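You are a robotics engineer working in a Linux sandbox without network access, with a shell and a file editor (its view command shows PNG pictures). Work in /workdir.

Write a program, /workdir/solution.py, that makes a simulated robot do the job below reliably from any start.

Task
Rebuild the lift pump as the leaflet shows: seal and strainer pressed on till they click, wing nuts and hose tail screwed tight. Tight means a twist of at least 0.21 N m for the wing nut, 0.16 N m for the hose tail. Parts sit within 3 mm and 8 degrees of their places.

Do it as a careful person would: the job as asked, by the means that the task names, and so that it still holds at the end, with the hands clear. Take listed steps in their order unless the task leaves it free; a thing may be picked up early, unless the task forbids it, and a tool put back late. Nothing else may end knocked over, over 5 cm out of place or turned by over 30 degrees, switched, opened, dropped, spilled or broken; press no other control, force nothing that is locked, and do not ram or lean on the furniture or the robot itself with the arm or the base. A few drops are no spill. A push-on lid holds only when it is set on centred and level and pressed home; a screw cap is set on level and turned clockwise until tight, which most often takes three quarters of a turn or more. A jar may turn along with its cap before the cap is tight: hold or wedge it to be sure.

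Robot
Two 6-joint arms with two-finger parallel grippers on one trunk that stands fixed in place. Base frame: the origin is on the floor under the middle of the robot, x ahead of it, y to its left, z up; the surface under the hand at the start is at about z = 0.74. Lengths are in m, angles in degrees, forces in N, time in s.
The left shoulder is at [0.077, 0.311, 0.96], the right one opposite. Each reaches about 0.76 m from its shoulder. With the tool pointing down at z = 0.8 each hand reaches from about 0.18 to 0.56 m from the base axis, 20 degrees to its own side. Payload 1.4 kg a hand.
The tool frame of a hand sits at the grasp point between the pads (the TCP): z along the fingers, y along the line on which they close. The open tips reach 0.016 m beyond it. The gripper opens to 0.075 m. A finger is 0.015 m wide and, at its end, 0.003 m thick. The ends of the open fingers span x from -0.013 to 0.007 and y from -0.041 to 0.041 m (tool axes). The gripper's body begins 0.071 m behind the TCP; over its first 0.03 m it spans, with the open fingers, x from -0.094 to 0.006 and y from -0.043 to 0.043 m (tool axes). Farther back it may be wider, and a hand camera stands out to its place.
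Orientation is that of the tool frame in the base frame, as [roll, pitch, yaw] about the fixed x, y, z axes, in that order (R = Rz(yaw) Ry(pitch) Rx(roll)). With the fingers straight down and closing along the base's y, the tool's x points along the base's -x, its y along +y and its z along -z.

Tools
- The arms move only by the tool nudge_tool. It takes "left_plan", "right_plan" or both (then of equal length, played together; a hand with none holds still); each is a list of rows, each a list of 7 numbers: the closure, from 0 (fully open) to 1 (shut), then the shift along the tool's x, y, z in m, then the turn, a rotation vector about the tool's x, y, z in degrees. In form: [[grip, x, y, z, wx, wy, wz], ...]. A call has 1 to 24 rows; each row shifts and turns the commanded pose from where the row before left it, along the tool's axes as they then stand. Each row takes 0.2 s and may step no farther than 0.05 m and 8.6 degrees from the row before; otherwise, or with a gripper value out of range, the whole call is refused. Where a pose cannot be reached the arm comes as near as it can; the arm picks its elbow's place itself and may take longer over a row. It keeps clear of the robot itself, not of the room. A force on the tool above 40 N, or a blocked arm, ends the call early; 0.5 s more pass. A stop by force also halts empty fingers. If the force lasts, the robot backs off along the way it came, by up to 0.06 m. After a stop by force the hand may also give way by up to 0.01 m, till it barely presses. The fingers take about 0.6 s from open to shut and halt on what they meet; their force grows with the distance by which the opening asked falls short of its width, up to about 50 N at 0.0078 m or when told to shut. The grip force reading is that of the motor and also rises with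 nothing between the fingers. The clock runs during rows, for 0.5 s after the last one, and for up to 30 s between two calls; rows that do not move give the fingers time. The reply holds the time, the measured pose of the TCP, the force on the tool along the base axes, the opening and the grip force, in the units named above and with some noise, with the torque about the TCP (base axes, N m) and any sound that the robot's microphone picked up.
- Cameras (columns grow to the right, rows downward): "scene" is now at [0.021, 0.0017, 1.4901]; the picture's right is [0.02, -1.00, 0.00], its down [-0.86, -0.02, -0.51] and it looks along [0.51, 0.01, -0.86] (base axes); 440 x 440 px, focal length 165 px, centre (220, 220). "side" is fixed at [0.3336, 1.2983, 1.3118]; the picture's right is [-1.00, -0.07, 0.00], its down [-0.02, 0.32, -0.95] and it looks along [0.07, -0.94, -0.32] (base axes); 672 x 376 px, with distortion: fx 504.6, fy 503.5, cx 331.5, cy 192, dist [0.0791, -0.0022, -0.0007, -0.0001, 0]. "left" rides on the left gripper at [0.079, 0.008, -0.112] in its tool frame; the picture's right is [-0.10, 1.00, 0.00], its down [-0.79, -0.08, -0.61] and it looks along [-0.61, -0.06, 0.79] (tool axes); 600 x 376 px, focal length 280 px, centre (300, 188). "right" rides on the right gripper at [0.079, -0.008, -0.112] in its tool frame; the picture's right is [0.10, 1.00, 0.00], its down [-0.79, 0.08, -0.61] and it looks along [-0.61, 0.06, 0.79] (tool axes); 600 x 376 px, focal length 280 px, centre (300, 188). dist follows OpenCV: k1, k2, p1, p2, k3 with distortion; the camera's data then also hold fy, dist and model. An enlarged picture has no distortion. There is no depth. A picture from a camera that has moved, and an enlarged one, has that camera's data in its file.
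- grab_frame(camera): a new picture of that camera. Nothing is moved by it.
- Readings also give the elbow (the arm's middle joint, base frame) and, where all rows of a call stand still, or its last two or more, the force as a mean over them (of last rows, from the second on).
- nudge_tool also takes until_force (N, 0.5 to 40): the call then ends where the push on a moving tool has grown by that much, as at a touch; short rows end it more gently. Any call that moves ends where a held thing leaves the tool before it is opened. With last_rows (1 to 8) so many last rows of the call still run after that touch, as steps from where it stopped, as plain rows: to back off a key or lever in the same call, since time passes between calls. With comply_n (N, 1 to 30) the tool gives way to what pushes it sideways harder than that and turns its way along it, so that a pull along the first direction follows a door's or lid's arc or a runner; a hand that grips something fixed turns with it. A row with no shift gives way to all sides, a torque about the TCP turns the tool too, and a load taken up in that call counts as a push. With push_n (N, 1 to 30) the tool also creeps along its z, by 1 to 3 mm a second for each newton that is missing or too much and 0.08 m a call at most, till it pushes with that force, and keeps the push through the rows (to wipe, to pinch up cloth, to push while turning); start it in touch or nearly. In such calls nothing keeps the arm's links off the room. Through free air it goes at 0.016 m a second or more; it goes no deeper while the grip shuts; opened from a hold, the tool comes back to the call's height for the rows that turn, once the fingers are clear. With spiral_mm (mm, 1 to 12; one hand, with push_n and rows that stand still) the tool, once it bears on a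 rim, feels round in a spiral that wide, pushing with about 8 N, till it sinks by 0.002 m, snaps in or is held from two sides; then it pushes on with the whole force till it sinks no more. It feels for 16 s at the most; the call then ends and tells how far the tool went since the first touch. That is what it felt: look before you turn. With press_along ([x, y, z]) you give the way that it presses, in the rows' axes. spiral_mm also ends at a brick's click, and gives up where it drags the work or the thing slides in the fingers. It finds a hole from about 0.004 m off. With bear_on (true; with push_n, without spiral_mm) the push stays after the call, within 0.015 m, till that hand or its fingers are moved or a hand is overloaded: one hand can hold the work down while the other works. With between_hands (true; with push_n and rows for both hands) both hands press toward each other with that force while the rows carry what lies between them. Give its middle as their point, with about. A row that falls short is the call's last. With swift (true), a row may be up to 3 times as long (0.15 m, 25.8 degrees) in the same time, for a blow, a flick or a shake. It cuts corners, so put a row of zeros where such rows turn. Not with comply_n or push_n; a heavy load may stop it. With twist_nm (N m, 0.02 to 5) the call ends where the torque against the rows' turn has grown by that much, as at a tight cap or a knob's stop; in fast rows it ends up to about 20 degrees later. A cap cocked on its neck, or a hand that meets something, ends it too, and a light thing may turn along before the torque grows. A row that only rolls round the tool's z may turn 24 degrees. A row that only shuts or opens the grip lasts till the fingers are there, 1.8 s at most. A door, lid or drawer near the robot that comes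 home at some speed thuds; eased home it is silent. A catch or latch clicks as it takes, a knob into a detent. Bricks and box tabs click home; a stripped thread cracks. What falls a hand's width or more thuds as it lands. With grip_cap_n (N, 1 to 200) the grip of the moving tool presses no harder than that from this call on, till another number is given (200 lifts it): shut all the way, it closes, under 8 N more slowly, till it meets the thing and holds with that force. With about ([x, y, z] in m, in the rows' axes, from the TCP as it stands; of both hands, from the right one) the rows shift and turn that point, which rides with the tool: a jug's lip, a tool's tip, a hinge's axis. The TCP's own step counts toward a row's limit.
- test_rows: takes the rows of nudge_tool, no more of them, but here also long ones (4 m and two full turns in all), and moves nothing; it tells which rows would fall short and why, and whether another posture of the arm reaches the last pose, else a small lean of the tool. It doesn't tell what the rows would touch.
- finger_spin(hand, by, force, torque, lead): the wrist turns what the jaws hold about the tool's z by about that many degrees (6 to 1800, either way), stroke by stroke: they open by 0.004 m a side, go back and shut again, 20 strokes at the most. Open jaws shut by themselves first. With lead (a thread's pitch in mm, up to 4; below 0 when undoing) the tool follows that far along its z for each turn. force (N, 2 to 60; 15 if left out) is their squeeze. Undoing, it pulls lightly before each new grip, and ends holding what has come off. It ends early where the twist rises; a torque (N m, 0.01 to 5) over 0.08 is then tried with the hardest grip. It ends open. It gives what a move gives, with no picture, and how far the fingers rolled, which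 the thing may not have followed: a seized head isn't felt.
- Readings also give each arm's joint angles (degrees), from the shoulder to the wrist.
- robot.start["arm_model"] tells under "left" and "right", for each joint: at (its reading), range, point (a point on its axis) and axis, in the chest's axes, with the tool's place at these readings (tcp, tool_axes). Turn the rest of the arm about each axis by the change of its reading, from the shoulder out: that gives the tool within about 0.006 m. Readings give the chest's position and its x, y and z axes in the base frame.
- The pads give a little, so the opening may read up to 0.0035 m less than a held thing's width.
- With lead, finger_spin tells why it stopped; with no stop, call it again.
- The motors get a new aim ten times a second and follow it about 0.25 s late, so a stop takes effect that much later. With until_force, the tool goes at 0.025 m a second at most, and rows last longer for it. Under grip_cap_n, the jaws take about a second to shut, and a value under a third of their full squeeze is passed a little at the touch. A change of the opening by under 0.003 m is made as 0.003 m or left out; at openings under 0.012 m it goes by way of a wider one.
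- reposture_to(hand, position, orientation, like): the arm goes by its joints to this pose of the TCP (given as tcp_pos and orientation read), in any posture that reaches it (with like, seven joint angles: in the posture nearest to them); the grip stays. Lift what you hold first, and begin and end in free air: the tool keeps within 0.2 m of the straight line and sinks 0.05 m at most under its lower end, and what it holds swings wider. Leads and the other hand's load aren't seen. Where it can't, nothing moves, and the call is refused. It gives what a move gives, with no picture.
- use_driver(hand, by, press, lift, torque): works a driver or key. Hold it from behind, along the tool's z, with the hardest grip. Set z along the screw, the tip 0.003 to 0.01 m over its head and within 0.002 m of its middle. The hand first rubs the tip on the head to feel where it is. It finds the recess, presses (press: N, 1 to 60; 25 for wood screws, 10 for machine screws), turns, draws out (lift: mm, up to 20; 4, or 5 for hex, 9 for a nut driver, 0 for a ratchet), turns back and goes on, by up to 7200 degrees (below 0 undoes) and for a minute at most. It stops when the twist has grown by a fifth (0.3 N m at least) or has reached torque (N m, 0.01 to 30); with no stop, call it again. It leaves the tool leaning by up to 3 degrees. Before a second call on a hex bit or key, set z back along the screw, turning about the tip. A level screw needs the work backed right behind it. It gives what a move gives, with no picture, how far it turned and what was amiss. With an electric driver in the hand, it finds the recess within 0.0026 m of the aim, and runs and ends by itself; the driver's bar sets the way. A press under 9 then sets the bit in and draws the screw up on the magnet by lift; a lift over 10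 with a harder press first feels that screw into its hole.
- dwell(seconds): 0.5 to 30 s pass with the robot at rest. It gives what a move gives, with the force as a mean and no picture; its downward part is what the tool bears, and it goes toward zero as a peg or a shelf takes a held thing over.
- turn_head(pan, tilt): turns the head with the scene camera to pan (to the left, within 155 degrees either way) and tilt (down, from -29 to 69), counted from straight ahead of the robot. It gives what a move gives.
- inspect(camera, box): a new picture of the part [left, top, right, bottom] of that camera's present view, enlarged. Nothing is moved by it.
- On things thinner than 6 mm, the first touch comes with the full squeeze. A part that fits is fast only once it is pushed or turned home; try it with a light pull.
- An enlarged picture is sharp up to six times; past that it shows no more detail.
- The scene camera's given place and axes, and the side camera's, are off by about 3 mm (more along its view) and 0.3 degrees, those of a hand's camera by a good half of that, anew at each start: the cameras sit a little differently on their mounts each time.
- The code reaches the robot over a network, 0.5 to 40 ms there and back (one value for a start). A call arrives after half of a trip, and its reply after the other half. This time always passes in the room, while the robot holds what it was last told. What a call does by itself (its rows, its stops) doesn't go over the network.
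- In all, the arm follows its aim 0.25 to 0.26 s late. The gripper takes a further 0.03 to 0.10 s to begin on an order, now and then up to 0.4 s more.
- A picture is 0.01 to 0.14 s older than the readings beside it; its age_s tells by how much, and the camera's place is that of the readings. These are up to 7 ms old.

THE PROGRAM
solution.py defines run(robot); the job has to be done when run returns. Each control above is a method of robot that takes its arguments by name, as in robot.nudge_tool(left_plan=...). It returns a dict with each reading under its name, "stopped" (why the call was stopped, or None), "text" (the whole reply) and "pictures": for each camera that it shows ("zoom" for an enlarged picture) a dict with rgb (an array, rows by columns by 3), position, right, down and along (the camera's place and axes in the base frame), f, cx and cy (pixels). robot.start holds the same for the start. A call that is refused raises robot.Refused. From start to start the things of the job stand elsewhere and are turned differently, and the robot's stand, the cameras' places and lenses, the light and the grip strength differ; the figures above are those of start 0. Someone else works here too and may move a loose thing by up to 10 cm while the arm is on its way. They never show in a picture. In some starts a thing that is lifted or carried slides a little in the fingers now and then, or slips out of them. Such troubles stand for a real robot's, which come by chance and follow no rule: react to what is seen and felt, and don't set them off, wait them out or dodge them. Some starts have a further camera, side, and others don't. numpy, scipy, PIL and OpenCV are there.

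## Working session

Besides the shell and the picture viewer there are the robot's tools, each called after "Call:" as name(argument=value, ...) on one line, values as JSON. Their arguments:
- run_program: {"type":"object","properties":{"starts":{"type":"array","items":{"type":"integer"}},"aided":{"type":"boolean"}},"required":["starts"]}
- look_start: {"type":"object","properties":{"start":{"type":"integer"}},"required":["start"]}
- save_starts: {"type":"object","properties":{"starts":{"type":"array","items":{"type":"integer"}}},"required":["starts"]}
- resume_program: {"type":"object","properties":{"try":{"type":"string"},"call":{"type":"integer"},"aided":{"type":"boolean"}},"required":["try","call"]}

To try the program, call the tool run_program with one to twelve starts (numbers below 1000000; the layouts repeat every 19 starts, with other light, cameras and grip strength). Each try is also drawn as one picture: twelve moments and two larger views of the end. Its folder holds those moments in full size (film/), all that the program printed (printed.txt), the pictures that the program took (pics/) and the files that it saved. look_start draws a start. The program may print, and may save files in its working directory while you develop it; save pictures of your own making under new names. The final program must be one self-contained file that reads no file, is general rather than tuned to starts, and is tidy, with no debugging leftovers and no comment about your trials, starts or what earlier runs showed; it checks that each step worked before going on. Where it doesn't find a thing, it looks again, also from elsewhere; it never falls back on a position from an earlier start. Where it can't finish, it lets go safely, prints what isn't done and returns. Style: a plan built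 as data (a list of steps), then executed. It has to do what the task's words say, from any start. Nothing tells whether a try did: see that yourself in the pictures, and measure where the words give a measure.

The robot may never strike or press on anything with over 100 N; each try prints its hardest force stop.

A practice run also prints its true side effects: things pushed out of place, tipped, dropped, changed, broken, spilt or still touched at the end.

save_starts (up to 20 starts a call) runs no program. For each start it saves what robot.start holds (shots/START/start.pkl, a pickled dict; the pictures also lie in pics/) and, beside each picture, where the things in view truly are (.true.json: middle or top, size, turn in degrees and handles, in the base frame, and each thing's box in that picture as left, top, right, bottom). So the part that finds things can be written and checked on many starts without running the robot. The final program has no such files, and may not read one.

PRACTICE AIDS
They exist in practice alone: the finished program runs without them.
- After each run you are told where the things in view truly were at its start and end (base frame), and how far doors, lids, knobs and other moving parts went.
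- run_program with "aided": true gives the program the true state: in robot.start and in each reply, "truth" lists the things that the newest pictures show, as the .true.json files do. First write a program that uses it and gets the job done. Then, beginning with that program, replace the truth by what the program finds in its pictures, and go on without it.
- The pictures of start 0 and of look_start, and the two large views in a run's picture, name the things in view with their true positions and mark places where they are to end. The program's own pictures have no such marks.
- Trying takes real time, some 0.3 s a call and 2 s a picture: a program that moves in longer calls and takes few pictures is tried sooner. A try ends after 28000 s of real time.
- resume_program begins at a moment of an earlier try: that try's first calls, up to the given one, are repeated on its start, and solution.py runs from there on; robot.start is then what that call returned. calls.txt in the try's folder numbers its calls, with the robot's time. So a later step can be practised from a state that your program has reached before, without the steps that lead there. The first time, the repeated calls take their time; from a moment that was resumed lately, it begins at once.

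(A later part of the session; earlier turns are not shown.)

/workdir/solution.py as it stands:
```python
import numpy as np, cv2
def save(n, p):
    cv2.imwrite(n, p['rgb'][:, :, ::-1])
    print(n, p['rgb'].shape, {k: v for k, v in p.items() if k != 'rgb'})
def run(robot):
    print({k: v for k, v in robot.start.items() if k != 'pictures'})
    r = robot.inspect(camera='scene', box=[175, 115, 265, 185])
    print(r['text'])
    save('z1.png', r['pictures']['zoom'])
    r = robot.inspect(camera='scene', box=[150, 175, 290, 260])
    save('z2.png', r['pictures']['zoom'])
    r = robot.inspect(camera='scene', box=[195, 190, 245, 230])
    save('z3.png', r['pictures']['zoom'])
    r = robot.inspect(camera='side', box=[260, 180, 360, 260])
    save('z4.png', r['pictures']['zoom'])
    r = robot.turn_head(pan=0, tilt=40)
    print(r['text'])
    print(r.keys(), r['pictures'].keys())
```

```bash
cd /workdir; cat > t1.py <<'EOF'
import pickle, json, glob, numpy as np, cv2
for s in range(19):
    st = pickle.load(open(f'shots/{s}/start.pkl','rb'))
    T = {}
    for f in glob.glob(f'shots/{s}/pics/*.true.json'):
        for t in json.load(open(f))['things']:
            if 'size' not in t: 
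                T[(t['name'], (0,0,0))] = t
                continue
            T[(t['name'], tuple(t['centre']))] = t
    print('==', s, np.round(st['left_tcp_pos'],2), np.round(st['right_tcp_pos'],2), st['head pan, tilt'], len(st['pictures']), round(st['pictures']['scene']['f']))
    for k in sorted(T):
        t = T[k]
        if 'size' not in t: print(t); continue
        if t['name'] in ('pump gasket','pump impeller','shaft seal', 'lift pump kit board') and t['tilt']==0 and t['yaw']==-90: continue
        print('  ', t['name'].split()[-1], *t['centre'], int(t['yaw']), t['tilt'], end=';')
    print()
EOF
python3 t1.py > all_truth.txt; cat all_truth.txt
```

```text
== 0 [0.26 0.47 0.99] [ 0.31 -0.13  0.99] [1.4, 59.6] 4 165
   tail 0.355 0.33 0.758 46 0;   strainer 0.566 -0.254 0.765 16 0;   cover 0.346 -0.003 0.761 7 13;   motor 0.495 0.03 0.797 -90 0;   poppet 0.463 0.265 0.773 -56 0;   nut 0.373 -0.25 0.761 33 90;   nut 0.576 -0.045 0.761 -156 90;   nut 0.634 -0.166 0.746 55 117;
== 1 [0.24 0.48 1.03] [ 0.26 -0.1   1.02] [1.4, 59.2] 4 178
   tail 0.568 0.312 0.772 95 0;   strainer 0.344 -0.129 0.751 -68 0;   cover 0.593 -0.157 0.766 -10 0;   motor 0.495 0.08 0.797 -90 0;   poppet 0.61 0.358 0.773 148 0;   nut 0.323 0.01 0.747 -26 90;   nut 0.402 -0.111 0.761 -21 90;   nut 0.493 -0.103 0.761 -164 90;
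== 2 [0.29 0.41 0.99] [ 0.29 -0.17  0.99] [-1.3, 58.1] 4 201
   tail 0.421 0.287 0.758 -1 0;   strainer 0.46 -0.215 0.765 76 0;   cover 0.367 -0.227 0.766 114 0;   motor 0.495 -0.02 0.797 -90 0;   poppet 0.519 0.246 0.773 -74 0;   nut 0.32 -0.054 0.747 82 90;   nut 0.325 0.088 0.747 -122 90;   nut 0.442 -0.339 0.747 68 90;
== 3 [0.28 0.43 0.99] [ 0.28 -0.18  0.99] [-7.9, 53.9] 4 198
   tail 0.641 0.225 0.758 81 0;   strainer 0.582 -0.241 0.765 124 0;   cover 0.33 -0.041 0.757 -136 14;   motor 0.495 -0.02 0.797 -90 0;   poppet 0.343 0.207 0.759 71 0;   nut 0.451 -0.258 0.761 142 90;   nut 0.539 -0.344 0.747 -11 90;   nut 0.631 -0.098 0.749 -103 76;
== 4 [0.26 0.46 0.99] [ 0.3  -0.15  1.02] [-7.2, 54.6] 4 196
   tail 0.615 0.292 0.753 81 107;   strainer 0.292 -0.089 0.751 120 0;   cover 0.312 0.016 0.764 -28 14;   motor 0.445 0.03 0.797 -90 0;   poppet 0.42 0.254 0.773 -34 0;   nut 0.292 -0.219 0.747 30 90;   nut 0.391 -0.287 0.747 -81 90;   nut 0.561 -0.239 0.761 6 90;
== 5 [0.3  0.15 0.99] [ 0.26 -0.09  0.99] [-0.2, 64.0] 4 184
   tail 0.512 0.251 0.772 131 0;   strainer 0.489 0.061 0.765 -13 0;   leaflet 0.662 -0.006 0.873 -94 0;   cover 0.332 -0.224 0.766 -43 0;   motor 0.395 0.03 0.797 -90 0;   poppet 0.244 0.236 0.759 -81 0;   nut 0.242 -0.118 0.747 -136 90;   nut 0.28 -0.071 0.761 -131 90;   nut 0.5 -0.057 0.761 166 90;
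== 6 [0.31 0.13 0.99] [ 0.29 -0.17  0.99] [-1.8, 64.2] 4 190
   tail 0.488 0.271 0.772 -66 0;   strainer 0.239 -0.072 0.751 -6 0;   leaflet 0.666 0.012 0.873 -91 0;{'name': 'orange t-shirt', 'centre': [0.534, -0.422, 0.777], 'corners': [[0.582, -0.34, 0.746], [0.473, -0.328, 0.745], [0.499, -0.496, 0.742], [0.608, -0.51, 0.742]], 'top_z': 0.865, 'own_corners': [[0.462, -0.421, 0.741], [0.533, -0.408, 0.742], [0.586, -0.511, 0.741], [0.485, -0.348, 0.742]], 'lies_open': 0.18, 'neck': [0.623, -0.433, 0.745], 'box': [0, 170, 71, 264]}
   cover 0.354 -0.285 0.762 -161 19;   motor 0.395 0.03 0.797 -90 0;   poppet 0.412 0.297 0.773 -99 0;   nut 0.233 -0.224 0.747 -63 90;   nut 0.507 0.136 0.761 90 90;   nut 0.533 -0.108 0.749 -89 0;
== 7 [0.33 0.22 0.99] [ 0.27 -0.06  0.99] [19.1, 66.2] 4 215
   tail 0.491 0.267 0.763 156 30;   strainer 0.313 -0.086 0.765 -179 0;   leaflet 0.633 -0.025 0.873 -84 0;   cover 0.201 0.006 0.761 -167 14;   motor 0.345 0.03 0.797 -90 0;   poppet 0.254 0.362 0.759 -21 0;   nut 0.201 -0.167 0.747 136 90;   nut 0.227 -0.087 0.761 -23 90;   nut 0.438 0.072 0.761 49 90;
== 8 [0.26 0.08 0.99] [ 0.29 -0.17  1.02] [7.1, 65.5] 4 221
   tail 0.346 0.331 0.763 8 29;   strainer 0.246 -0.225 0.751 101 0;{'name': 'orange t-shirt', 'centre': [0.534, -0.422, 0.777], 'corners': [[0.582, -0.34, 0.746], [0.473, -0.328, 0.745], [0.499, -0.496, 0.742], [0.608, -0.51, 0.742]], 'top_z': 0.865, 'own_corners': [[0.462, -0.421, 0.741], [0.533, -0.408, 0.742], [0.586, -0.511, 0.741], [0.485, -0.348, 0.742]], 'lies_open': 0.18, 'neck': [0.623, -0.433, 0.745], 'box': [1, 202, 123, 306]}
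   cover 0.394 -0.115 0.766 -88 0;   motor 0.395 0.03 0.797 -90 0;   poppet 0.243 0.292 0.759 -168 0;   nut 0.252 0.193 0.747 56 90;   nut 0.338 -0.268 0.761 -153 90;   nut 0.506 -0.055 0.761 180 90;
== 9 [0.27 0.45 0.99] [ 0.31 -0.13  0.99] [-3.0, 52.2] 4 180
   tail 0.575 0.257 0.772 103 0;   strainer 0.459 -0.295 0.751 -129 0;   cover 0.507 -0.162 0.766 -40 0;   motor 0.495 0.03 0.797 -90 0;   poppet 0.632 0.304 0.759 95 0;   nut 0.346 -0.28 0.747 70 90;   nut 0.348 -0.201 0.747 9 90;   nut 0.386 -0.094 0.761 -94 90;
== 10 [0.28 0.44 0.99] [ 0.28 -0.18  0.99] [-4.3, 57.0] 4 184
   tail 0.373 0.307 0.758 123 0;   strainer 0.407 -0.342 0.751 22 0;   cover 0.314 -0.025 0.766 -176 0;   motor 0.445 -0.02 0.797 -90 0;   poppet 0.457 0.323 0.759 -57 0;   nut 0.294 -0.12 0.747 86 90;   nut 0.303 -0.259 0.747 -19 90;   nut 0.335 -0.214 0.761 -13 90;
== 11 [0.31 0.12 0.99] [ 0.29 -0.16  0.99] [6.0, 62.8] 4 181
   tail 0.339 0.279 0.772 -145 0;   strainer 0.557 -0.058 0.765 73 0;   leaflet 0.713 -0.011 0.873 -92 0;{'name': 'orange t-shirt', 'centre': [0.584, -0.422, 0.777], 'corners': [[0.632, -0.34, 0.746], [0.523, -0.328, 0.745], [0.549, -0.496, 0.742], [0.658, -0.51, 0.742]], 'top_z': 0.865, 'own_corners': [[0.512, -0.421, 0.741], [0.583, -0.408, 0.742], [0.636, -0.511, 0.741], [0.535, -0.348, 0.742]], 'lies_open': 0.18, 'neck': [0.673, -0.433, 0.745], 'box': [0, 177, 72, 270]}
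   cover 0.295 -0.2 0.761 -174 13;   motor 0.445 0.03 0.797 -90 0;   poppet 0.553 0.34 0.747 -7 90;   nut 0.323 -0.05 0.761 23 90;   nut 0.428 -0.106 0.761 -109 90;   nut 0.472 -0.266 0.761 -38 90;
== 12 [0.3  0.15 0.99] [ 0.31 -0.13  0.99] [3.1, 53.9] 4 176
   tail 0.332 0.354 0.758 -3 0;   strainer 0.432 -0.256 0.751 -88 0;   cover 0.588 -0.179 0.766 -112 0;   motor 0.495 0.08 0.797 -90 0;   poppet 0.655 0.33 0.747 91 90;   nut 0.503 -0.172 0.761 61 90;   nut 0.551 -0.027 0.761 8 90;   nut 0.572 0.14 0.761 122 90;
== 13 [0.27 0.06 0.99] [ 0.29 -0.16  1.01] [4.3, 65.4] 4 199
   tail 0.477 0.265 0.772 177 0;   strainer 0.504 -0.252 0.765 60 0;   leaflet 0.679 -0.025 0.873 -90 0;{'name': 'orange t-shirt', 'centre': [0.534, -0.422, 0.777], 'corners': [[0.582, -0.34, 0.746], [0.473, -0.328, 0.745], [0.499, -0.496, 0.742], [0.608, -0.51, 0.742]], 'top_z': 0.865, 'own_corners': [[0.462, -0.421, 0.741], [0.533, -0.408, 0.742], [0.586, -0.511, 0.741], [0.485, -0.348, 0.742]], 'lies_open': 0.18, 'neck': [0.623, -0.433, 0.745], 'box': [0, 205, 78, 310]}
   cover 0.248 -0.141 0.761 -7 13;   motor 0.395 0.03 0.797 -90 0;   poppet 0.251 0.322 0.759 6 0;   nut 0.238 -0.223 0.747 -112 90;   nut 0.285 -0.291 0.747 -179 90;   nut 0.471 -0.304 0.747 168 90;
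== 14 [0.27 0.45 0.99] [ 0.3  -0.16  0.99] [-3.7, 59.3] 4 193
   tail 0.426 0.303 0.758 2 0;   strainer 0.598 0.043 0.765 -133 0;   cover 0.545 -0.191 0.766 -90 0;   motor 0.495 -0.02 0.797 -90 0;   poppet 0.604 0.201 0.773 5 0;   nut 0.397 -0.359 0.747 -176 90;   nut 0.403 -0.271 0.761 108 90;   nut 0.608 -0.031 0.761 -142 90;
== 15 [0.27 0.45 0.99] [ 0.3  -0.13  0.99] [4.9, 56.0] 4 165
   tail 0.618 0.268 0.772 111 0;   strainer 0.361 -0.229 0.751 104 180;   cover 0.392 -0.032 0.757 78 13;   motor 0.545 0.03 0.797 -90 0;   poppet 0.654 0.324 0.759 -160 0;   nut 0.404 -0.141 0.747 -18 90;   nut 0.501 -0.201 0.761 -112 90;   nut 0.63 -0.249 0.761 -76 90;
== 16 [0.31 0.11 0.99] [ 0.29 -0.16  0.99] [3.4, 66.5] 4 174
   tail 0.462 0.331 0.758 40 0;   strainer 0.511 -0.03 0.751 -139 180;   leaflet 0.629 -0.004 0.873 -95 0;{'name': 'orange t-shirt', 'centre': [0.484, -0.422, 0.777], 'corners': [[0.532, -0.34, 0.746], [0.423, -0.328, 0.745], [0.449, -0.496, 0.742], [0.558, -0.51, 0.742]], 'top_z': 0.865, 'own_corners': [[0.412, -0.421, 0.741], [0.483, -0.408, 0.742], [0.536, -0.511, 0.741], [0.435, -0.348, 0.742]], 'lies_open': 0.18, 'neck': [0.573, -0.433, 0.745], 'box': [0, 184, 49, 269]}
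   cover 0.388 -0.243 0.766 -106 0;   motor 0.345 0.03 0.797 -90 0;   poppet 0.304 0.365 0.759 46 0;   nut 0.169 0.032 0.747 100 90;   nut 0.234 -0.062 0.761 -76 90;   nut 0.462 0.117 0.761 9 90;
== 17 [0.26 0.08 0.99] [ 0.29 -0.17  0.99] [0.2, 60.8] 4 206
   tail 0.359 0.355 0.752 -100 107;   strainer 0.37 -0.099 0.765 98 0;   leaflet 0.671 -0.027 0.873 -80 0;{'name': 'orange t-shirt', 'centre': [0.534, -0.422, 0.777], 'corners': [[0.582, -0.34, 0.746], [0.473, -0.328, 0.745], [0.499, -0.496, 0.742], [0.608, -0.51, 0.742]], 'top_z': 0.865, 'own_corners': [[0.462, -0.421, 0.741], [0.533, -0.408, 0.742], [0.586, -0.511, 0.741], [0.485, -0.348, 0.742]], 'lies_open': 0.18, 'neck': [0.623, -0.433, 0.745], 'box': [0, 209, 84, 316]}
   cover 0.221 -0.244 0.757 -147 12;   motor 0.395 0.03 0.797 -90 0;   poppet 0.441 0.258 0.773 -173 0;   nut 0.255 0.07 0.747 94 90;   nut 0.364 -0.297 0.747 0 90;   nut 0.444 -0.066 0.761 -30 90;
== 18 [0.26 0.08 1.02] [ 0.31 -0.24  0.99] [-6.0, 64.0] 4 173
   tail 0.331 0.244 0.772 -14 0;   strainer 0.308 -0.353 0.751 41 0;   leaflet 0.662 -0.093 0.873 -91 0;{'name': 'orange t-shirt', 'centre': [0.534, -0.472, 0.777], 'corners': [[0.582, -0.39, 0.746], [0.473, -0.378, 0.745], [0.499, -0.546, 0.742], [0.608, -0.56, 0.742]], 'top_z': 0.865, 'own_corners': [[0.462, -0.471, 0.741], [0.533, -0.458, 0.742], [0.586, -0.561, 0.741], [0.485, -0.398, 0.742]], 'lies_open': 0.18, 'neck': [0.623, -0.483, 0.745], 'box': [0, 209, 74, 306]}
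   cover 0.414 -0.236 0.766 -16 0;   motor 0.395 -0.02 0.797 -90 0;   poppet 0.516 0.253 0.773 147 0;   nut 0.242 -0.194 0.747 171 90;   nut 0.248 -0.129 0.747 -167 90;   nut 0.297 0.01 0.761 27 90;
```

```bash
cd /workdir; cat > t2.py <<'EOF'
import pickle, json, glob, numpy as np, cv2
ims=[]
for s in range(19):
    st = pickle.load(open(f'shots/{s}/start.pkl','rb'))
    im = st['pictures']['scene']['rgb'][:,:,::-1]
    im = im[90:320,70:370].copy()
    cv2.putText(im,str(s),(5,20),0,0.7,(0,0,255),2)
    ims.append(im)
ims.append(ims[0]*0)
cv2.imwrite('pics/m.png', np.vstack([np.hstack(ims[i*5:i*5+5]) for i in range(4)]))
EOF
python3 t2.py
```

```text
(no output)
```

View /workdir/pics/m.png

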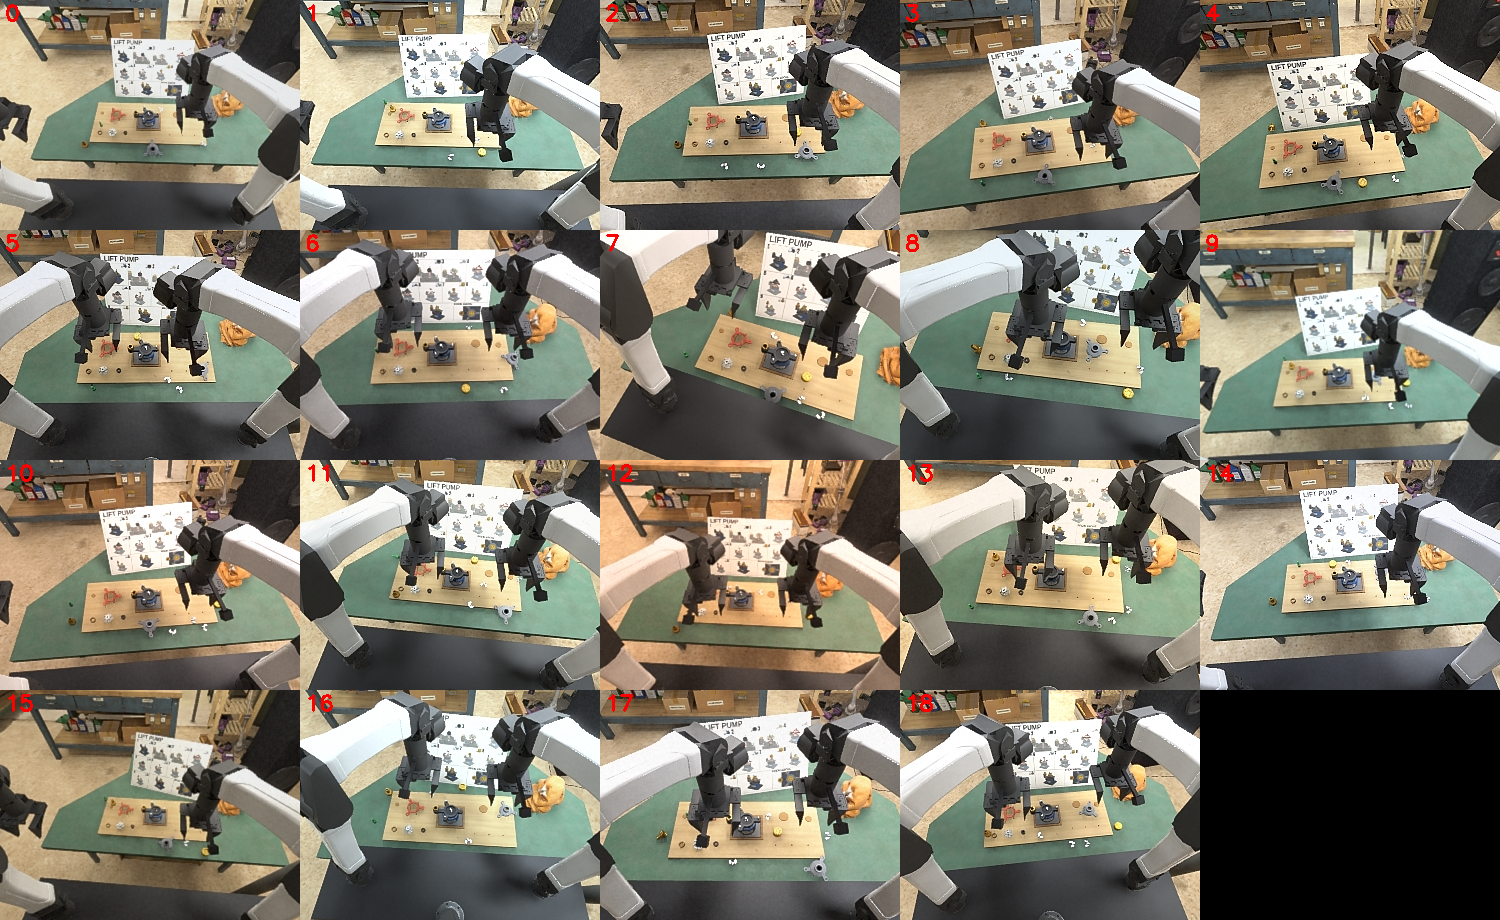

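```bash
cd /workdir; mkdir -p dev; cat > dev/base0.py <<'EOF'
import numpy as np, cv2, pickle, time
from scipy.spatial.transform import Rotation as Rot
np.set_printoptions(precision=4, suppress=True, linewidth=160)
def pose_of(r, h):
    T = np.eye(4)
    T[:3, :3] = Rot.from_euler('xyz', r[h + '_orientation'], degrees=True).as_matrix()
    T[:3, 3] = r[h + '_tcp_pos']
    return T
def mk(p, rpy):
    T = np.eye(4); T[:3, :3] = Rot.from_euler('xyz', rpy, degrees=True).as_matrix(); T[:3, 3] = p
    return T
def rows_to(A, B, g, step=0.03, turn=8.0):
    rv = Rot.from_matrix(A[:3, :3].T @ B[:3, :3]).as_rotvec()
    n = int(max(1, np.ceil(np.linalg.norm(B[:3, 3] - A[:3, 3]) / step), np.ceil(np.degrees(np.linalg.norm(rv)) / turn)))
    rows = []
    for i in range(n):
        R = A[:3, :3] @ Rot.from_rotvec(rv * i / n).as_matrix()
        rows.append([g, *(R.T @ (B[:3, 3] - A[:3, 3]) / n), *np.degrees(rv / n)])
    return [[float(x) for x in r] for r in rows]
class Bot:
    def __init__(s, robot):
        s.robot = robot; s.r = robot.start
        s.cmd = {h: pose_of(s.r, h) for h in ('left', 'right')}
        s.g = {'left': 0., 'right': 0.}
        s.log = []
    def go(s, h, T, **kw):
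        rows = rows_to(s.cmd[h], T, s.g[h])
        for i in range(0, len(rows), 24):
            t0 = time.time()
            s.r = s.robot.nudge_tool(**{h + '_plan': rows[i:i + 24]}, **kw)
        s.cmd[h] = T
        M = pose_of(s.r, h)
        print(h, 'cmd', T[:3, 3], 'err', (M[:3, 3] - T[:3, 3]) * 1000, np.degrees(Rot.from_matrix(M[:3, :3] @ T[:3, :3].T).as_rotvec()).round(1), s.r['stopped'], 'F', s.r[h + '_wrist_force'], 'q', s.r[h + '_joint angles'], list(s.r['pictures']), round(time.time() - t0, 2))
    def grip(s, h, g):
        s.g[h] = g
        s.r = s.robot.nudge_tool(**{h + '_plan': [[g, 0, 0, 0, 0, 0, 0]]})
    def shot(s, name, cam, box=None):
        t0 = time.time()
        if box is None:
            r = s.robot.grab_frame(camera=cam); p = r['pictures'][cam]
        else:
            r = s.robot.inspect(camera=cam, box=[int(x) for x in box]); p = r['pictures']['zoom']
        cv2.imwrite(name + '.png', p['rgb'][:, :, ::-1])
        s.log.append((name, cam, {k: v for k, v in p.items() if k != 'rgb'}, {k: v for k, v in s.r.items() if k != 'pictures'}))
        pickle.dump(s.log, open('log.pkl', 'wb'))
        print(name, p['rgb'].shape, p['f'], p['cx'], p['cy'], list(r.keys())[:4], round(time.time() - t0, 2))
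        return p
EOF
cat > dev/e1.py <<'EOF'
def run(robot):
    b = Bot(robot)
    b.go('right', mk([0.31, -0.13, 0.99], [180, 0, 180]))
    print(b.r['text'])
    b.go('right', mk([0.31, -0.13, 0.99], [180, 0, 180]))
    b.go('right', mk([0.45, -0.02, 1.0], [180, 35, 180]))
    b.shot('a0', 'right')
    b.go('right', mk([0.45, -0.02, 0.93], [180, 50, 180]))
    b.shot('a1', 'right')
    b.grip('right', 1.0)
    b.shot('a2', 'right')
    b.grip('right', 0.0)
    for i, box in enumerate([[0, 0, 300, 188], [150, 0, 450, 188], [300, 0, 600, 188], [0, 100, 300, 288], [150, 100, 450, 288], [300, 100, 600, 288]]):
        b.shot(f'b{i}', 'right', box)
EOF
cat dev/base0.py dev/e1.py > solution.py
```

```text
(no output)
```

Call:
run_program(starts=[0])

```text
start 0: the program ran to its end; ended at 7 s after 15 calls; force stops 0; side effects: none; picture: runs/003_start0/film.png
truly, at the start (base frame, m): pump impeller middle [0.42, 0.2, 0.769], turned -90.0 degrees; pump gasket middle [0.53, 0.184, 0.764], turned -90.0 degrees; pump cover middle [0.346, -0.003, 0.761], turned 7.0 degrees; valve poppet middle [0.463, 0.265, 0.773], turned -56.0 degrees; shaft seal middle [0.42, 0.135, 0.765], turned -90.0 degrees; wing nut middle [0.634, -0.166, 0.746], turned 55.0 degrees; wing nut middle [0.576, -0.045, 0.761], turned -156.0 degrees; wing nut middle [0.373, -0.25, 0.761], turned 33.0 degrees; inlet strainer middle [0.566, -0.254, 0.765], turned 16.0 degrees; hose tail middle [0.355, 0.33, 0.758], turned 46.0 degrees; pump motor middle [0.495, 0.03, 0.797], turned -90.0 degrees; lift pump kit board middle [0.495, 0.02, 0.753], turned -90.0 degrees
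truly, at the end (base frame, m): pump impeller middle [0.42, 0.2, 0.769], turned -90.0 degrees; pump gasket middle [0.53, 0.184, 0.764], turned -90.0 degrees; pump cover middle [0.346, -0.003, 0.761], turned 7.0 degrees; valve poppet middle [0.463, 0.265, 0.773], turned -56.0 degrees; shaft seal middle [0.42, 0.135, 0.765], turned -90.0 degrees; wing nut middle [0.634, -0.166, 0.746], turned 55.0 degrees; wing nut middle [0.576, -0.045, 0.761], turned -156.0 degrees; wing nut middle [0.373, -0.25, 0.761], turned 33.0 degrees; inlet strainer middle [0.566, -0.254, 0.765], turned 16.0 degrees; hose tail middle [0.355, 0.33, 0.758], turned 46.0 degrees; pump motor middle [0.495, 0.03, 0.797], turned -90.0 degrees; lift pump kit board middle [0.495, 0.02, 0.753], turned -90.0 degrees; lift pump leaflet middle [0.769, 0.009, 0.873], turned -91.0 degrees
right cmd [ 0.31 -0.13  0.99] err [-1.4 -1.1  0.1] [0.1 0.2 0.2] None F [-3.0, -2.5, -2.2] q [29.9, 14.6, 0.0, 85.9, 79.6, 89.8, 29.8] [] 0.59
time_s: 0.8
left_tcp_pos: [0.2603, 0.4673, 0.9924]
left_orientation: [179.3, 0.4, -179.8]
left_wrist_force: [-0.7, -0.5, 0.8]
left_wrist_torque: [-0.01, 0.02, 0.02]
left_opening: 0.075
left_gripper_force: 0.0
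left_joint angles: [-34.2, 4.6, 0.0, 96.9, 77.7, 90.4, -34.0]
left_elbow: [0.094, 0.323, 1.2229]
right_tcp_pos: [0.3086, -0.1311, 0.9901]
right_orientation: [179.9, -0.2, -179.8]
right_wrist_force: [-3.0, -2.5, -2.2]
right_wrist_torque: [-0.01, -0.02, -0.01]
right_opening: 0.075
right_gripper_force: 0.0
right_joint angles: [29.9, 14.6, 0.0, 85.9, 79.6, 89.8, 29.8]
right_elbow: [0.1352, -0.2568, 1.2161]
right joints allow a turn about the tool's z of: [90.0, -160.0]
chest position: [-0.0001, 0.0, 0.9601]
chest axes: [[1.0, 0.0, 0.0], [0.0, 1.0, 0.0], [0.0, 0.0, 1.0]]
head pan, tilt: [1.4, 59.6]
right cmd [ 0.31 -0.13  0.99] err [-1.4 -0.3 -0.1] [0.2 0.  0.2] None F [-0.6, -1.6, -0.5] q [30.0, 14.6, 0.0, 85.8, 79.6, 89.8, 29.8] [] 0.63
right cmd [ 0.45 -0.02  1.  ] err [-1.6 -1.7  0.8] [-0.   0.2  0. ] None F [-5.2, -6.7, -3.4] q [40.2, 28.8, 0.0, 66.7, 56.6, 111.6, 34.7] [] 1.44
a0 (376, 600, 3) 280.2 300.0 188.0 ['stopped', 'text', 'taken', 'pictures'] 0.77
right cmd [ 0.45 -0.02  0.93] err [ 0.1  0.2 -3. ] [-0.1  0.5  0. ] None F [2.8, 2.8, 0.4] q [43.8, 21.8, 0.0, 100.4, 17.5, 121.8, 31.9] [] 0.78
a1 (376, 600, 3) 280.2 300.0 188.0 ['stopped', 'text', 'taken', 'pictures'] 0.73
a2 (376, 600, 3) 280.2 300.0 188.0 ['stopped', 'text', 'taken', 'pictures'] 0.98
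b0 (376, 600, 3) 560.4 600.0 376.0 ['stopped', 'text', '2.00 times; it has an f, cx and cy of its own', 'pictures'] 0.64
b1 (376, 600, 3) 560.4 300.0 376.0 ['stopped', 'text', '2.00 times; it has an f, cx and cy of its own', 'pictures'] 0.47
b2 (376, 600, 3) 560.4 0.0 376.0 ['stopped', 'text', '2.00 times; it has an f, cx and cy of its own', 'pictures'] 0.59
b3 (376, 600, 3) 560.4 600.0 176.0 ['stopped', 'text', '2.00 times; it has an f, cx and cy of its own', 'pictures'] 0.64
b4 (376, 600, 3) 560.4 300.0 176.0 ['stopped', 'text', '2.00 times; it has an f, cx and cy of its own', 'pictures'] 0.67
b5 (376, 600, 3) 560.4 0.0 176.0 ['stopped', 'text', '2.00 times; it has an f, cx and cy of its own', 'pictures'] 0.59
```

```bash
cd /workdir; d=$(ls -d runs/* | tail -1); cat $d/printed.txt; cat $d/calls.txt; ls $d/pics
```

```text
right cmd [ 0.31 -0.13  0.99] err [-1.4 -1.1  0.1] [0.1 0.2 0.2] None F [-3.0, -2.5, -2.2] q [29.9, 14.6, 0.0, 85.9, 79.6, 89.8, 29.8] [] 0.59
time_s: 0.8
left_tcp_pos: [0.2603, 0.4673, 0.9924]
left_orientation: [179.3, 0.4, -179.8]
left_wrist_force: [-0.7, -0.5, 0.8]
left_wrist_torque: [-0.01, 0.02, 0.02]
left_opening: 0.075
left_gripper_force: 0.0
left_joint angles: [-34.2, 4.6, 0.0, 96.9, 77.7, 90.4, -34.0]
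left_elbow: [0.094, 0.323, 1.2229]
right_tcp_pos: [0.3086, -0.1311, 0.9901]
right_orientation: [179.9, -0.2, -179.8]
right_wrist_force: [-3.0, -2.5, -2.2]
right_wrist_torque: [-0.01, -0.02, -0.01]
right_opening: 0.075
right_gripper_force: 0.0
right_joint angles: [29.9, 14.6, 0.0, 85.9, 79.6, 89.8, 29.8]
right_elbow: [0.1352, -0.2568, 1.2161]
right joints allow a turn about the tool's z of: [90.0, -160.0]
chest position: [-0.0001, 0.0, 0.9601]
chest axes: [[1.0, 0.0, 0.0], [0.0, 1.0, 0.0], [0.0, 0.0, 1.0]]
head pan, tilt: [1.4, 59.6]
right cmd [ 0.31 -0.13  0.99] err [-1.4 -0.3 -0.1] [0.2 0.  0.2] None F [-0.6, -1.6, -0.5] q [30.0, 14.6, 0.0, 85.8, 79.6, 89.8, 29.8] [] 0.63
right cmd [ 0.45 -0.02  1.  ] err [-1.6 -1.7  0.8] [-0.   0.2  0. ] None F [-5.2, -6.7, -3.4] q [40.2, 28.8, 0.0, 66.7, 56.6, 111.6, 34.7] [] 1.44
a0 (376, 600, 3) 280.2 300.0 188.0 ['stopped', 'text', 'taken', 'pictures'] 0.77
right cmd [ 0.45 -0.02  0.93] err [ 0.1  0.2 -3. ] [-0.1  0.5  0. ] None F [2.8, 2.8, 0.4] q [43.8, 21.8, 0.0, 100.4, 17.5, 121.8, 31.9] [] 0.78
a1 (376, 600, 3) 280.2 300.0 188.0 ['stopped', 'text', 'taken', 'pictures'] 0.73
a2 (376, 600, 3) 280.2 300.0 188.0 ['stopped', 'text', 'taken', 'pictures'] 0.98
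b0 (376, 600, 3) 560.4 600.0 376.0 ['stopped', 'text', '2.00 times; it has an f, cx and cy of its own', 'pictures'] 0.64
b1 (376, 600, 3) 560.4 300.0 376.0 ['stopped', 'text', '2.00 times; it has an f, cx and cy of its own', 'pictures'] 0.47
b2 (376, 600, 3) 560.4 0.0 376.0 ['stopped', 'text', '2.00 times; it has an f, cx and cy of its own', 'pictures'] 0.59
b3 (376, 600, 3) 560.4 600.0 176.0 ['stopped', 'text', '2.00 times; it has an f, cx and cy of its own', 'pictures'] 0.64
b4 (376, 600, 3) 560.4 300.0 176.0 ['stopped', 'text', '2.00 times; it has an f, cx and cy of its own', 'pictures'] 0.67
b5 (376, 600, 3) 560.4 0.0 176.0 ['stopped', 'text', '2.00 times; it has an f, cx and cy of its own', 'pictures'] 0.59
1 0.8 s nudge_tool
2 1.5 s nudge_tool
3 3.2 s nudge_tool
4 3.2 s grab_frame
5 4.3 s nudge_tool
6 4.3 s grab_frame
7 5.7 s nudge_tool
8 5.7 s grab_frame
9 7.0 s nudge_tool
10 7.0 s inspect
11 7.1 s inspect
12 7.1 s inspect
13 7.1 s inspect
14 7.2 s inspect
15 7.2 s inspect
000_left.json
000_left.png
000_right.json
000_right.png
000_scene.json
000_scene.png
000_side.json
000_side.png
004_right.json
004_right.png
006_right.json
006_right.png
009_right.json
009_right.png
011_zoom.json
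011_zoom.png
012_zoom.json
012_zoom.png
013_zoom.json
013_zoom.png
014_zoom.json
014_zoom.png
015_zoom.json
015_zoom.png
016_zoom.json
016_zoom.png
```

```bash
cd /workdir; cat > dev/mont.py <<'EOF'
import sys, cv2, numpy as np, os
def mont(files, cols, out='/workdir/pics/m.png', scale=1.0):
    ims = []
    for f in files:
        im = cv2.imread(f) if isinstance(f, str) else f.copy()
        if scale != 1: im = cv2.resize(im, None, fx=scale, fy=scale, interpolation=cv2.INTER_AREA if scale < 1 else cv2.INTER_CUBIC)
        if isinstance(f, str): cv2.putText(im, os.path.basename(f)[:-4], (3, 14), 0, 0.5, (0, 0, 255), 1)
        ims.append(im)
    H = max(i.shape[0] for i in ims); W = max(i.shape[1] for i in ims)
    ims = [cv2.copyMakeBorder(i, 0, H - i.shape[0], 0, W - i.shape[1], 0) for i in ims]
    while len(ims) % cols: ims.append(ims[0] * 0)
    cv2.imwrite(out, np.vstack([np.hstack(ims[i:i + cols]) for i in range(0, len(ims), cols)]))
if __name__ == '__main__':
    mont(sys.argv[3:], int(sys.argv[1]), scale=float(sys.argv[2]))
EOF
d=runs/003_start0; python3 dev/mont.py 2 1 $d/a0.png $d/a2.png $d/b1.png $d/b4.png
```

```text
(no output)
```

View /workdir/pics/m.png

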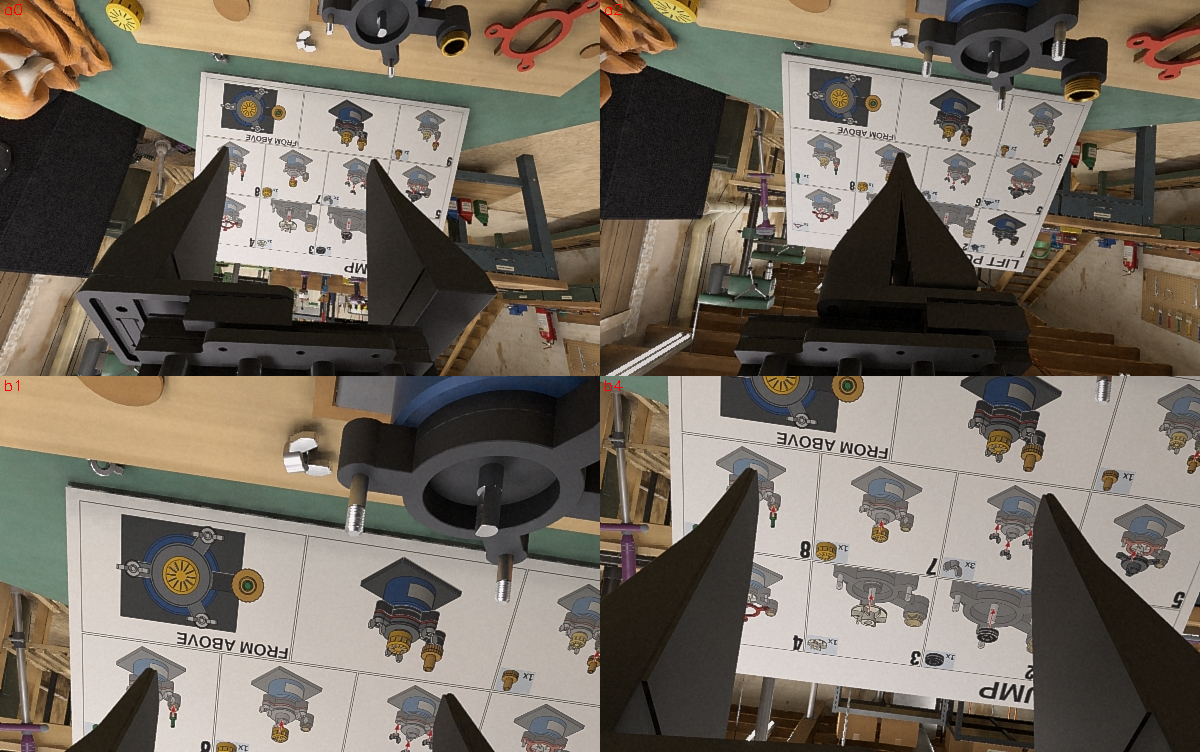

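```bash
cd /workdir; cat >> dev/base0.py <<'EOF'
def proj(p, X):
    d = np.asarray(X, float) - p['position']
    z = d @ p['along']
    return np.stack([p['cx'] + p['f'] * (d @ p['right']) / z, p['cy'] + p['f'] * (d @ p['down']) / z], -1), z
def zbox(c, w):
    h = w * 376 / 600
    x = np.clip(c[0] - w / 2, 0, 600 - w); y = np.clip(c[1] - h / 2, 0, 376 - h)
    return [round(x), round(y), round(x + w), round(y + h)]
EOF
cat > dev/e2.py <<'EOF'
def run(robot):
    b = Bot(robot)
    b.go('right', mk([0.45, -0.0, 1.02], [180, 35, 180]))
    b.go('right', mk([0.55, -0.0, 1.02], [180, 62, 180]))
    p = b.shot('a0', 'right')
    k = 0
    for t, z in ((0.70, 0.785), (0.75, 0.855), (0.805, 0.925)):
        for y in (0.15, 0.055, -0.04, -0.135):
            c, _ = proj(p, [t, y, z])
            b.shot(f'l{k}', 'right', zbox(c, 150)); k += 1
EOF
cat dev/base0.py dev/e2.py > solution.py
```

```text
(no output)
```

Call:
run_program(starts=[0])

```text
start 0: the program ran to its end; ended at 4 s after 15 calls; force stops 0; side effects: none; picture: runs/004_start0/film.png
truly, at the start (base frame, m): pump impeller middle [0.42, 0.2, 0.769], turned -90.0 degrees; pump gasket middle [0.53, 0.184, 0.764], turned -90.0 degrees; pump cover middle [0.346, -0.003, 0.761], turned 7.0 degrees; valve poppet middle [0.463, 0.265, 0.773], turned -56.0 degrees; shaft seal middle [0.42, 0.135, 0.765], turned -90.0 degrees; wing nut middle [0.634, -0.166, 0.746], turned 55.0 degrees; wing nut middle [0.576, -0.045, 0.761], turned -156.0 degrees; wing nut middle [0.373, -0.25, 0.761], turned 33.0 degrees; inlet strainer middle [0.566, -0.254, 0.765], turned 16.0 degrees; hose tail middle [0.355, 0.33, 0.758], turned 46.0 degrees; pump motor middle [0.495, 0.03, 0.797],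 turned -90.0 degrees; lift pump kit board middle [0.495, 0.02, 0.753], turned -90.0 degrees
truly, at the end (base frame, m): pump impeller middle [0.42, 0.2, 0.769], turned -90.0 degrees; pump gasket middle [0.53, 0.184, 0.764], turned -90.0 degrees; pump cover middle [0.346, -0.003, 0.761], turned 7.0 degrees; valve poppet middle [0.463, 0.265, 0.773], turned -56.0 degrees; shaft seal middle [0.42, 0.135, 0.765], turned -90.0 degrees; wing nut middle [0.634, -0.166, 0.746], turned 55.0 degrees; wing nut middle [0.576, -0.045, 0.761], turned -156.0 degrees; wing nut middle [0.373, -0.25, 0.761], turned 33.0 degrees; inlet strainer middle [0.566, -0.254, 0.765], turned 16.0 degrees; hose tail middle [0.355, 0.33, 0.758], turned 46.0 degrees; pump motor middle [0.495, 0.03, 0.797], turned -90.0 degrees; lift pump kit board middle [0.495, 0.02, 0.753], turned -90.0 degrees; lift pump leaflet middle [0.769, 0.009, 0.873], turned -91.0 degrees
right cmd [ 0.45 -0.    1.02] err [-0.6 -0.3  2.1] [ 0.1  0.1 -0.2] None F [4.1, 3.5, 2.3] q [42.2, 34.7, 0.0, 52.4, 65.6, 112.7, 36.9] [] 1.56
right cmd [ 0.55 -0.    1.02] err [-1.5  3.9 -0.6] [-0.   0.1  0.3] None F [5.9, 4.9, 2.0] q [39.9, 31.9, 0.0, 73.2, 19.7, 124.2, 21.2] [] 1.17
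a0 (376, 600, 3) 280.2 300.0 188.0 ['stopped', 'text', 'taken', 'pictures'] 0.84
l0 (376, 600, 3) 1120.8 -388.0 752.0 ['stopped', 'text', '4.00 times; it has an f, cx and cy of its own', 'pictures'] 0.41
l1 (376, 600, 3) 1120.8 16.0 752.0 ['stopped', 'text', '4.00 times; it has an f, cx and cy of its own', 'pictures'] 0.32
l2 (376, 600, 3) 1120.8 440.0 752.0 ['stopped', 'text', '4.00 times; it has an f, cx and cy of its own', 'pictures'] 0.41
l3 (376, 600, 3) 1120.8 888.0 752.0 ['stopped', 'text', '4.00 times; it has an f, cx and cy of its own', 'pictures'] 0.41
l4 (376, 600, 3) 1120.8 -228.0 752.0 ['stopped', 'text', '4.00 times; it has an f, cx and cy of its own', 'pictures'] 0.46
l5 (376, 600, 3) 1120.8 104.0 752.0 ['stopped', 'text', '4.00 times; it has an f, cx and cy of its own', 'pictures'] 0.4
l6 (376, 600, 3) 1120.8 444.0 752.0 ['stopped', 'text', '4.00 times; it has an f, cx and cy of its own', 'pictures'] 0.5
l7 (376, 600, 3) 1120.8 800.0 752.0 ['stopped', 'text', '4.00 times; it has an f, cx and cy of its own', 'pictures'] 0.48
l8 (376, 600, 3) 1120.8 -112.0 568.0 ['stopped', 'text', '4.00 times; it has an f, cx and cy of its own', 'pictures'] 0.49
l9 (376, 600, 3) 1120.8 164.0 596.0 ['stopped', 'text', '4.00 times; it has an f, cx and cy of its own', 'pictures'] 0.33
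l10 (376, 600, 3) 1120.8 448.0 624.0 ['stopped', 'text', '4.00 times; it has an f, cx and cy of its own', 'pictures'] 0.42
l11 (376, 600, 3) 1120.8 740.0 656.0 ['stopped', 'text', '4.00 times; it has an f, cx and cy of its own', 'pictures'] 0.47
```

```bash
cd /workdir; d=$(ls -d runs/* | tail -1); python3 -c "
import sys; sys.path.insert(0,'dev')
from mont import *
ims=[cv2.imread('$d/l%d.png'%k)[::-1,::-1][:,70:530] for k in (8,9,10,11,4,5,6,7,0,1,2,3)]
mont(ims,4)
"
```

```text
(no output)
```

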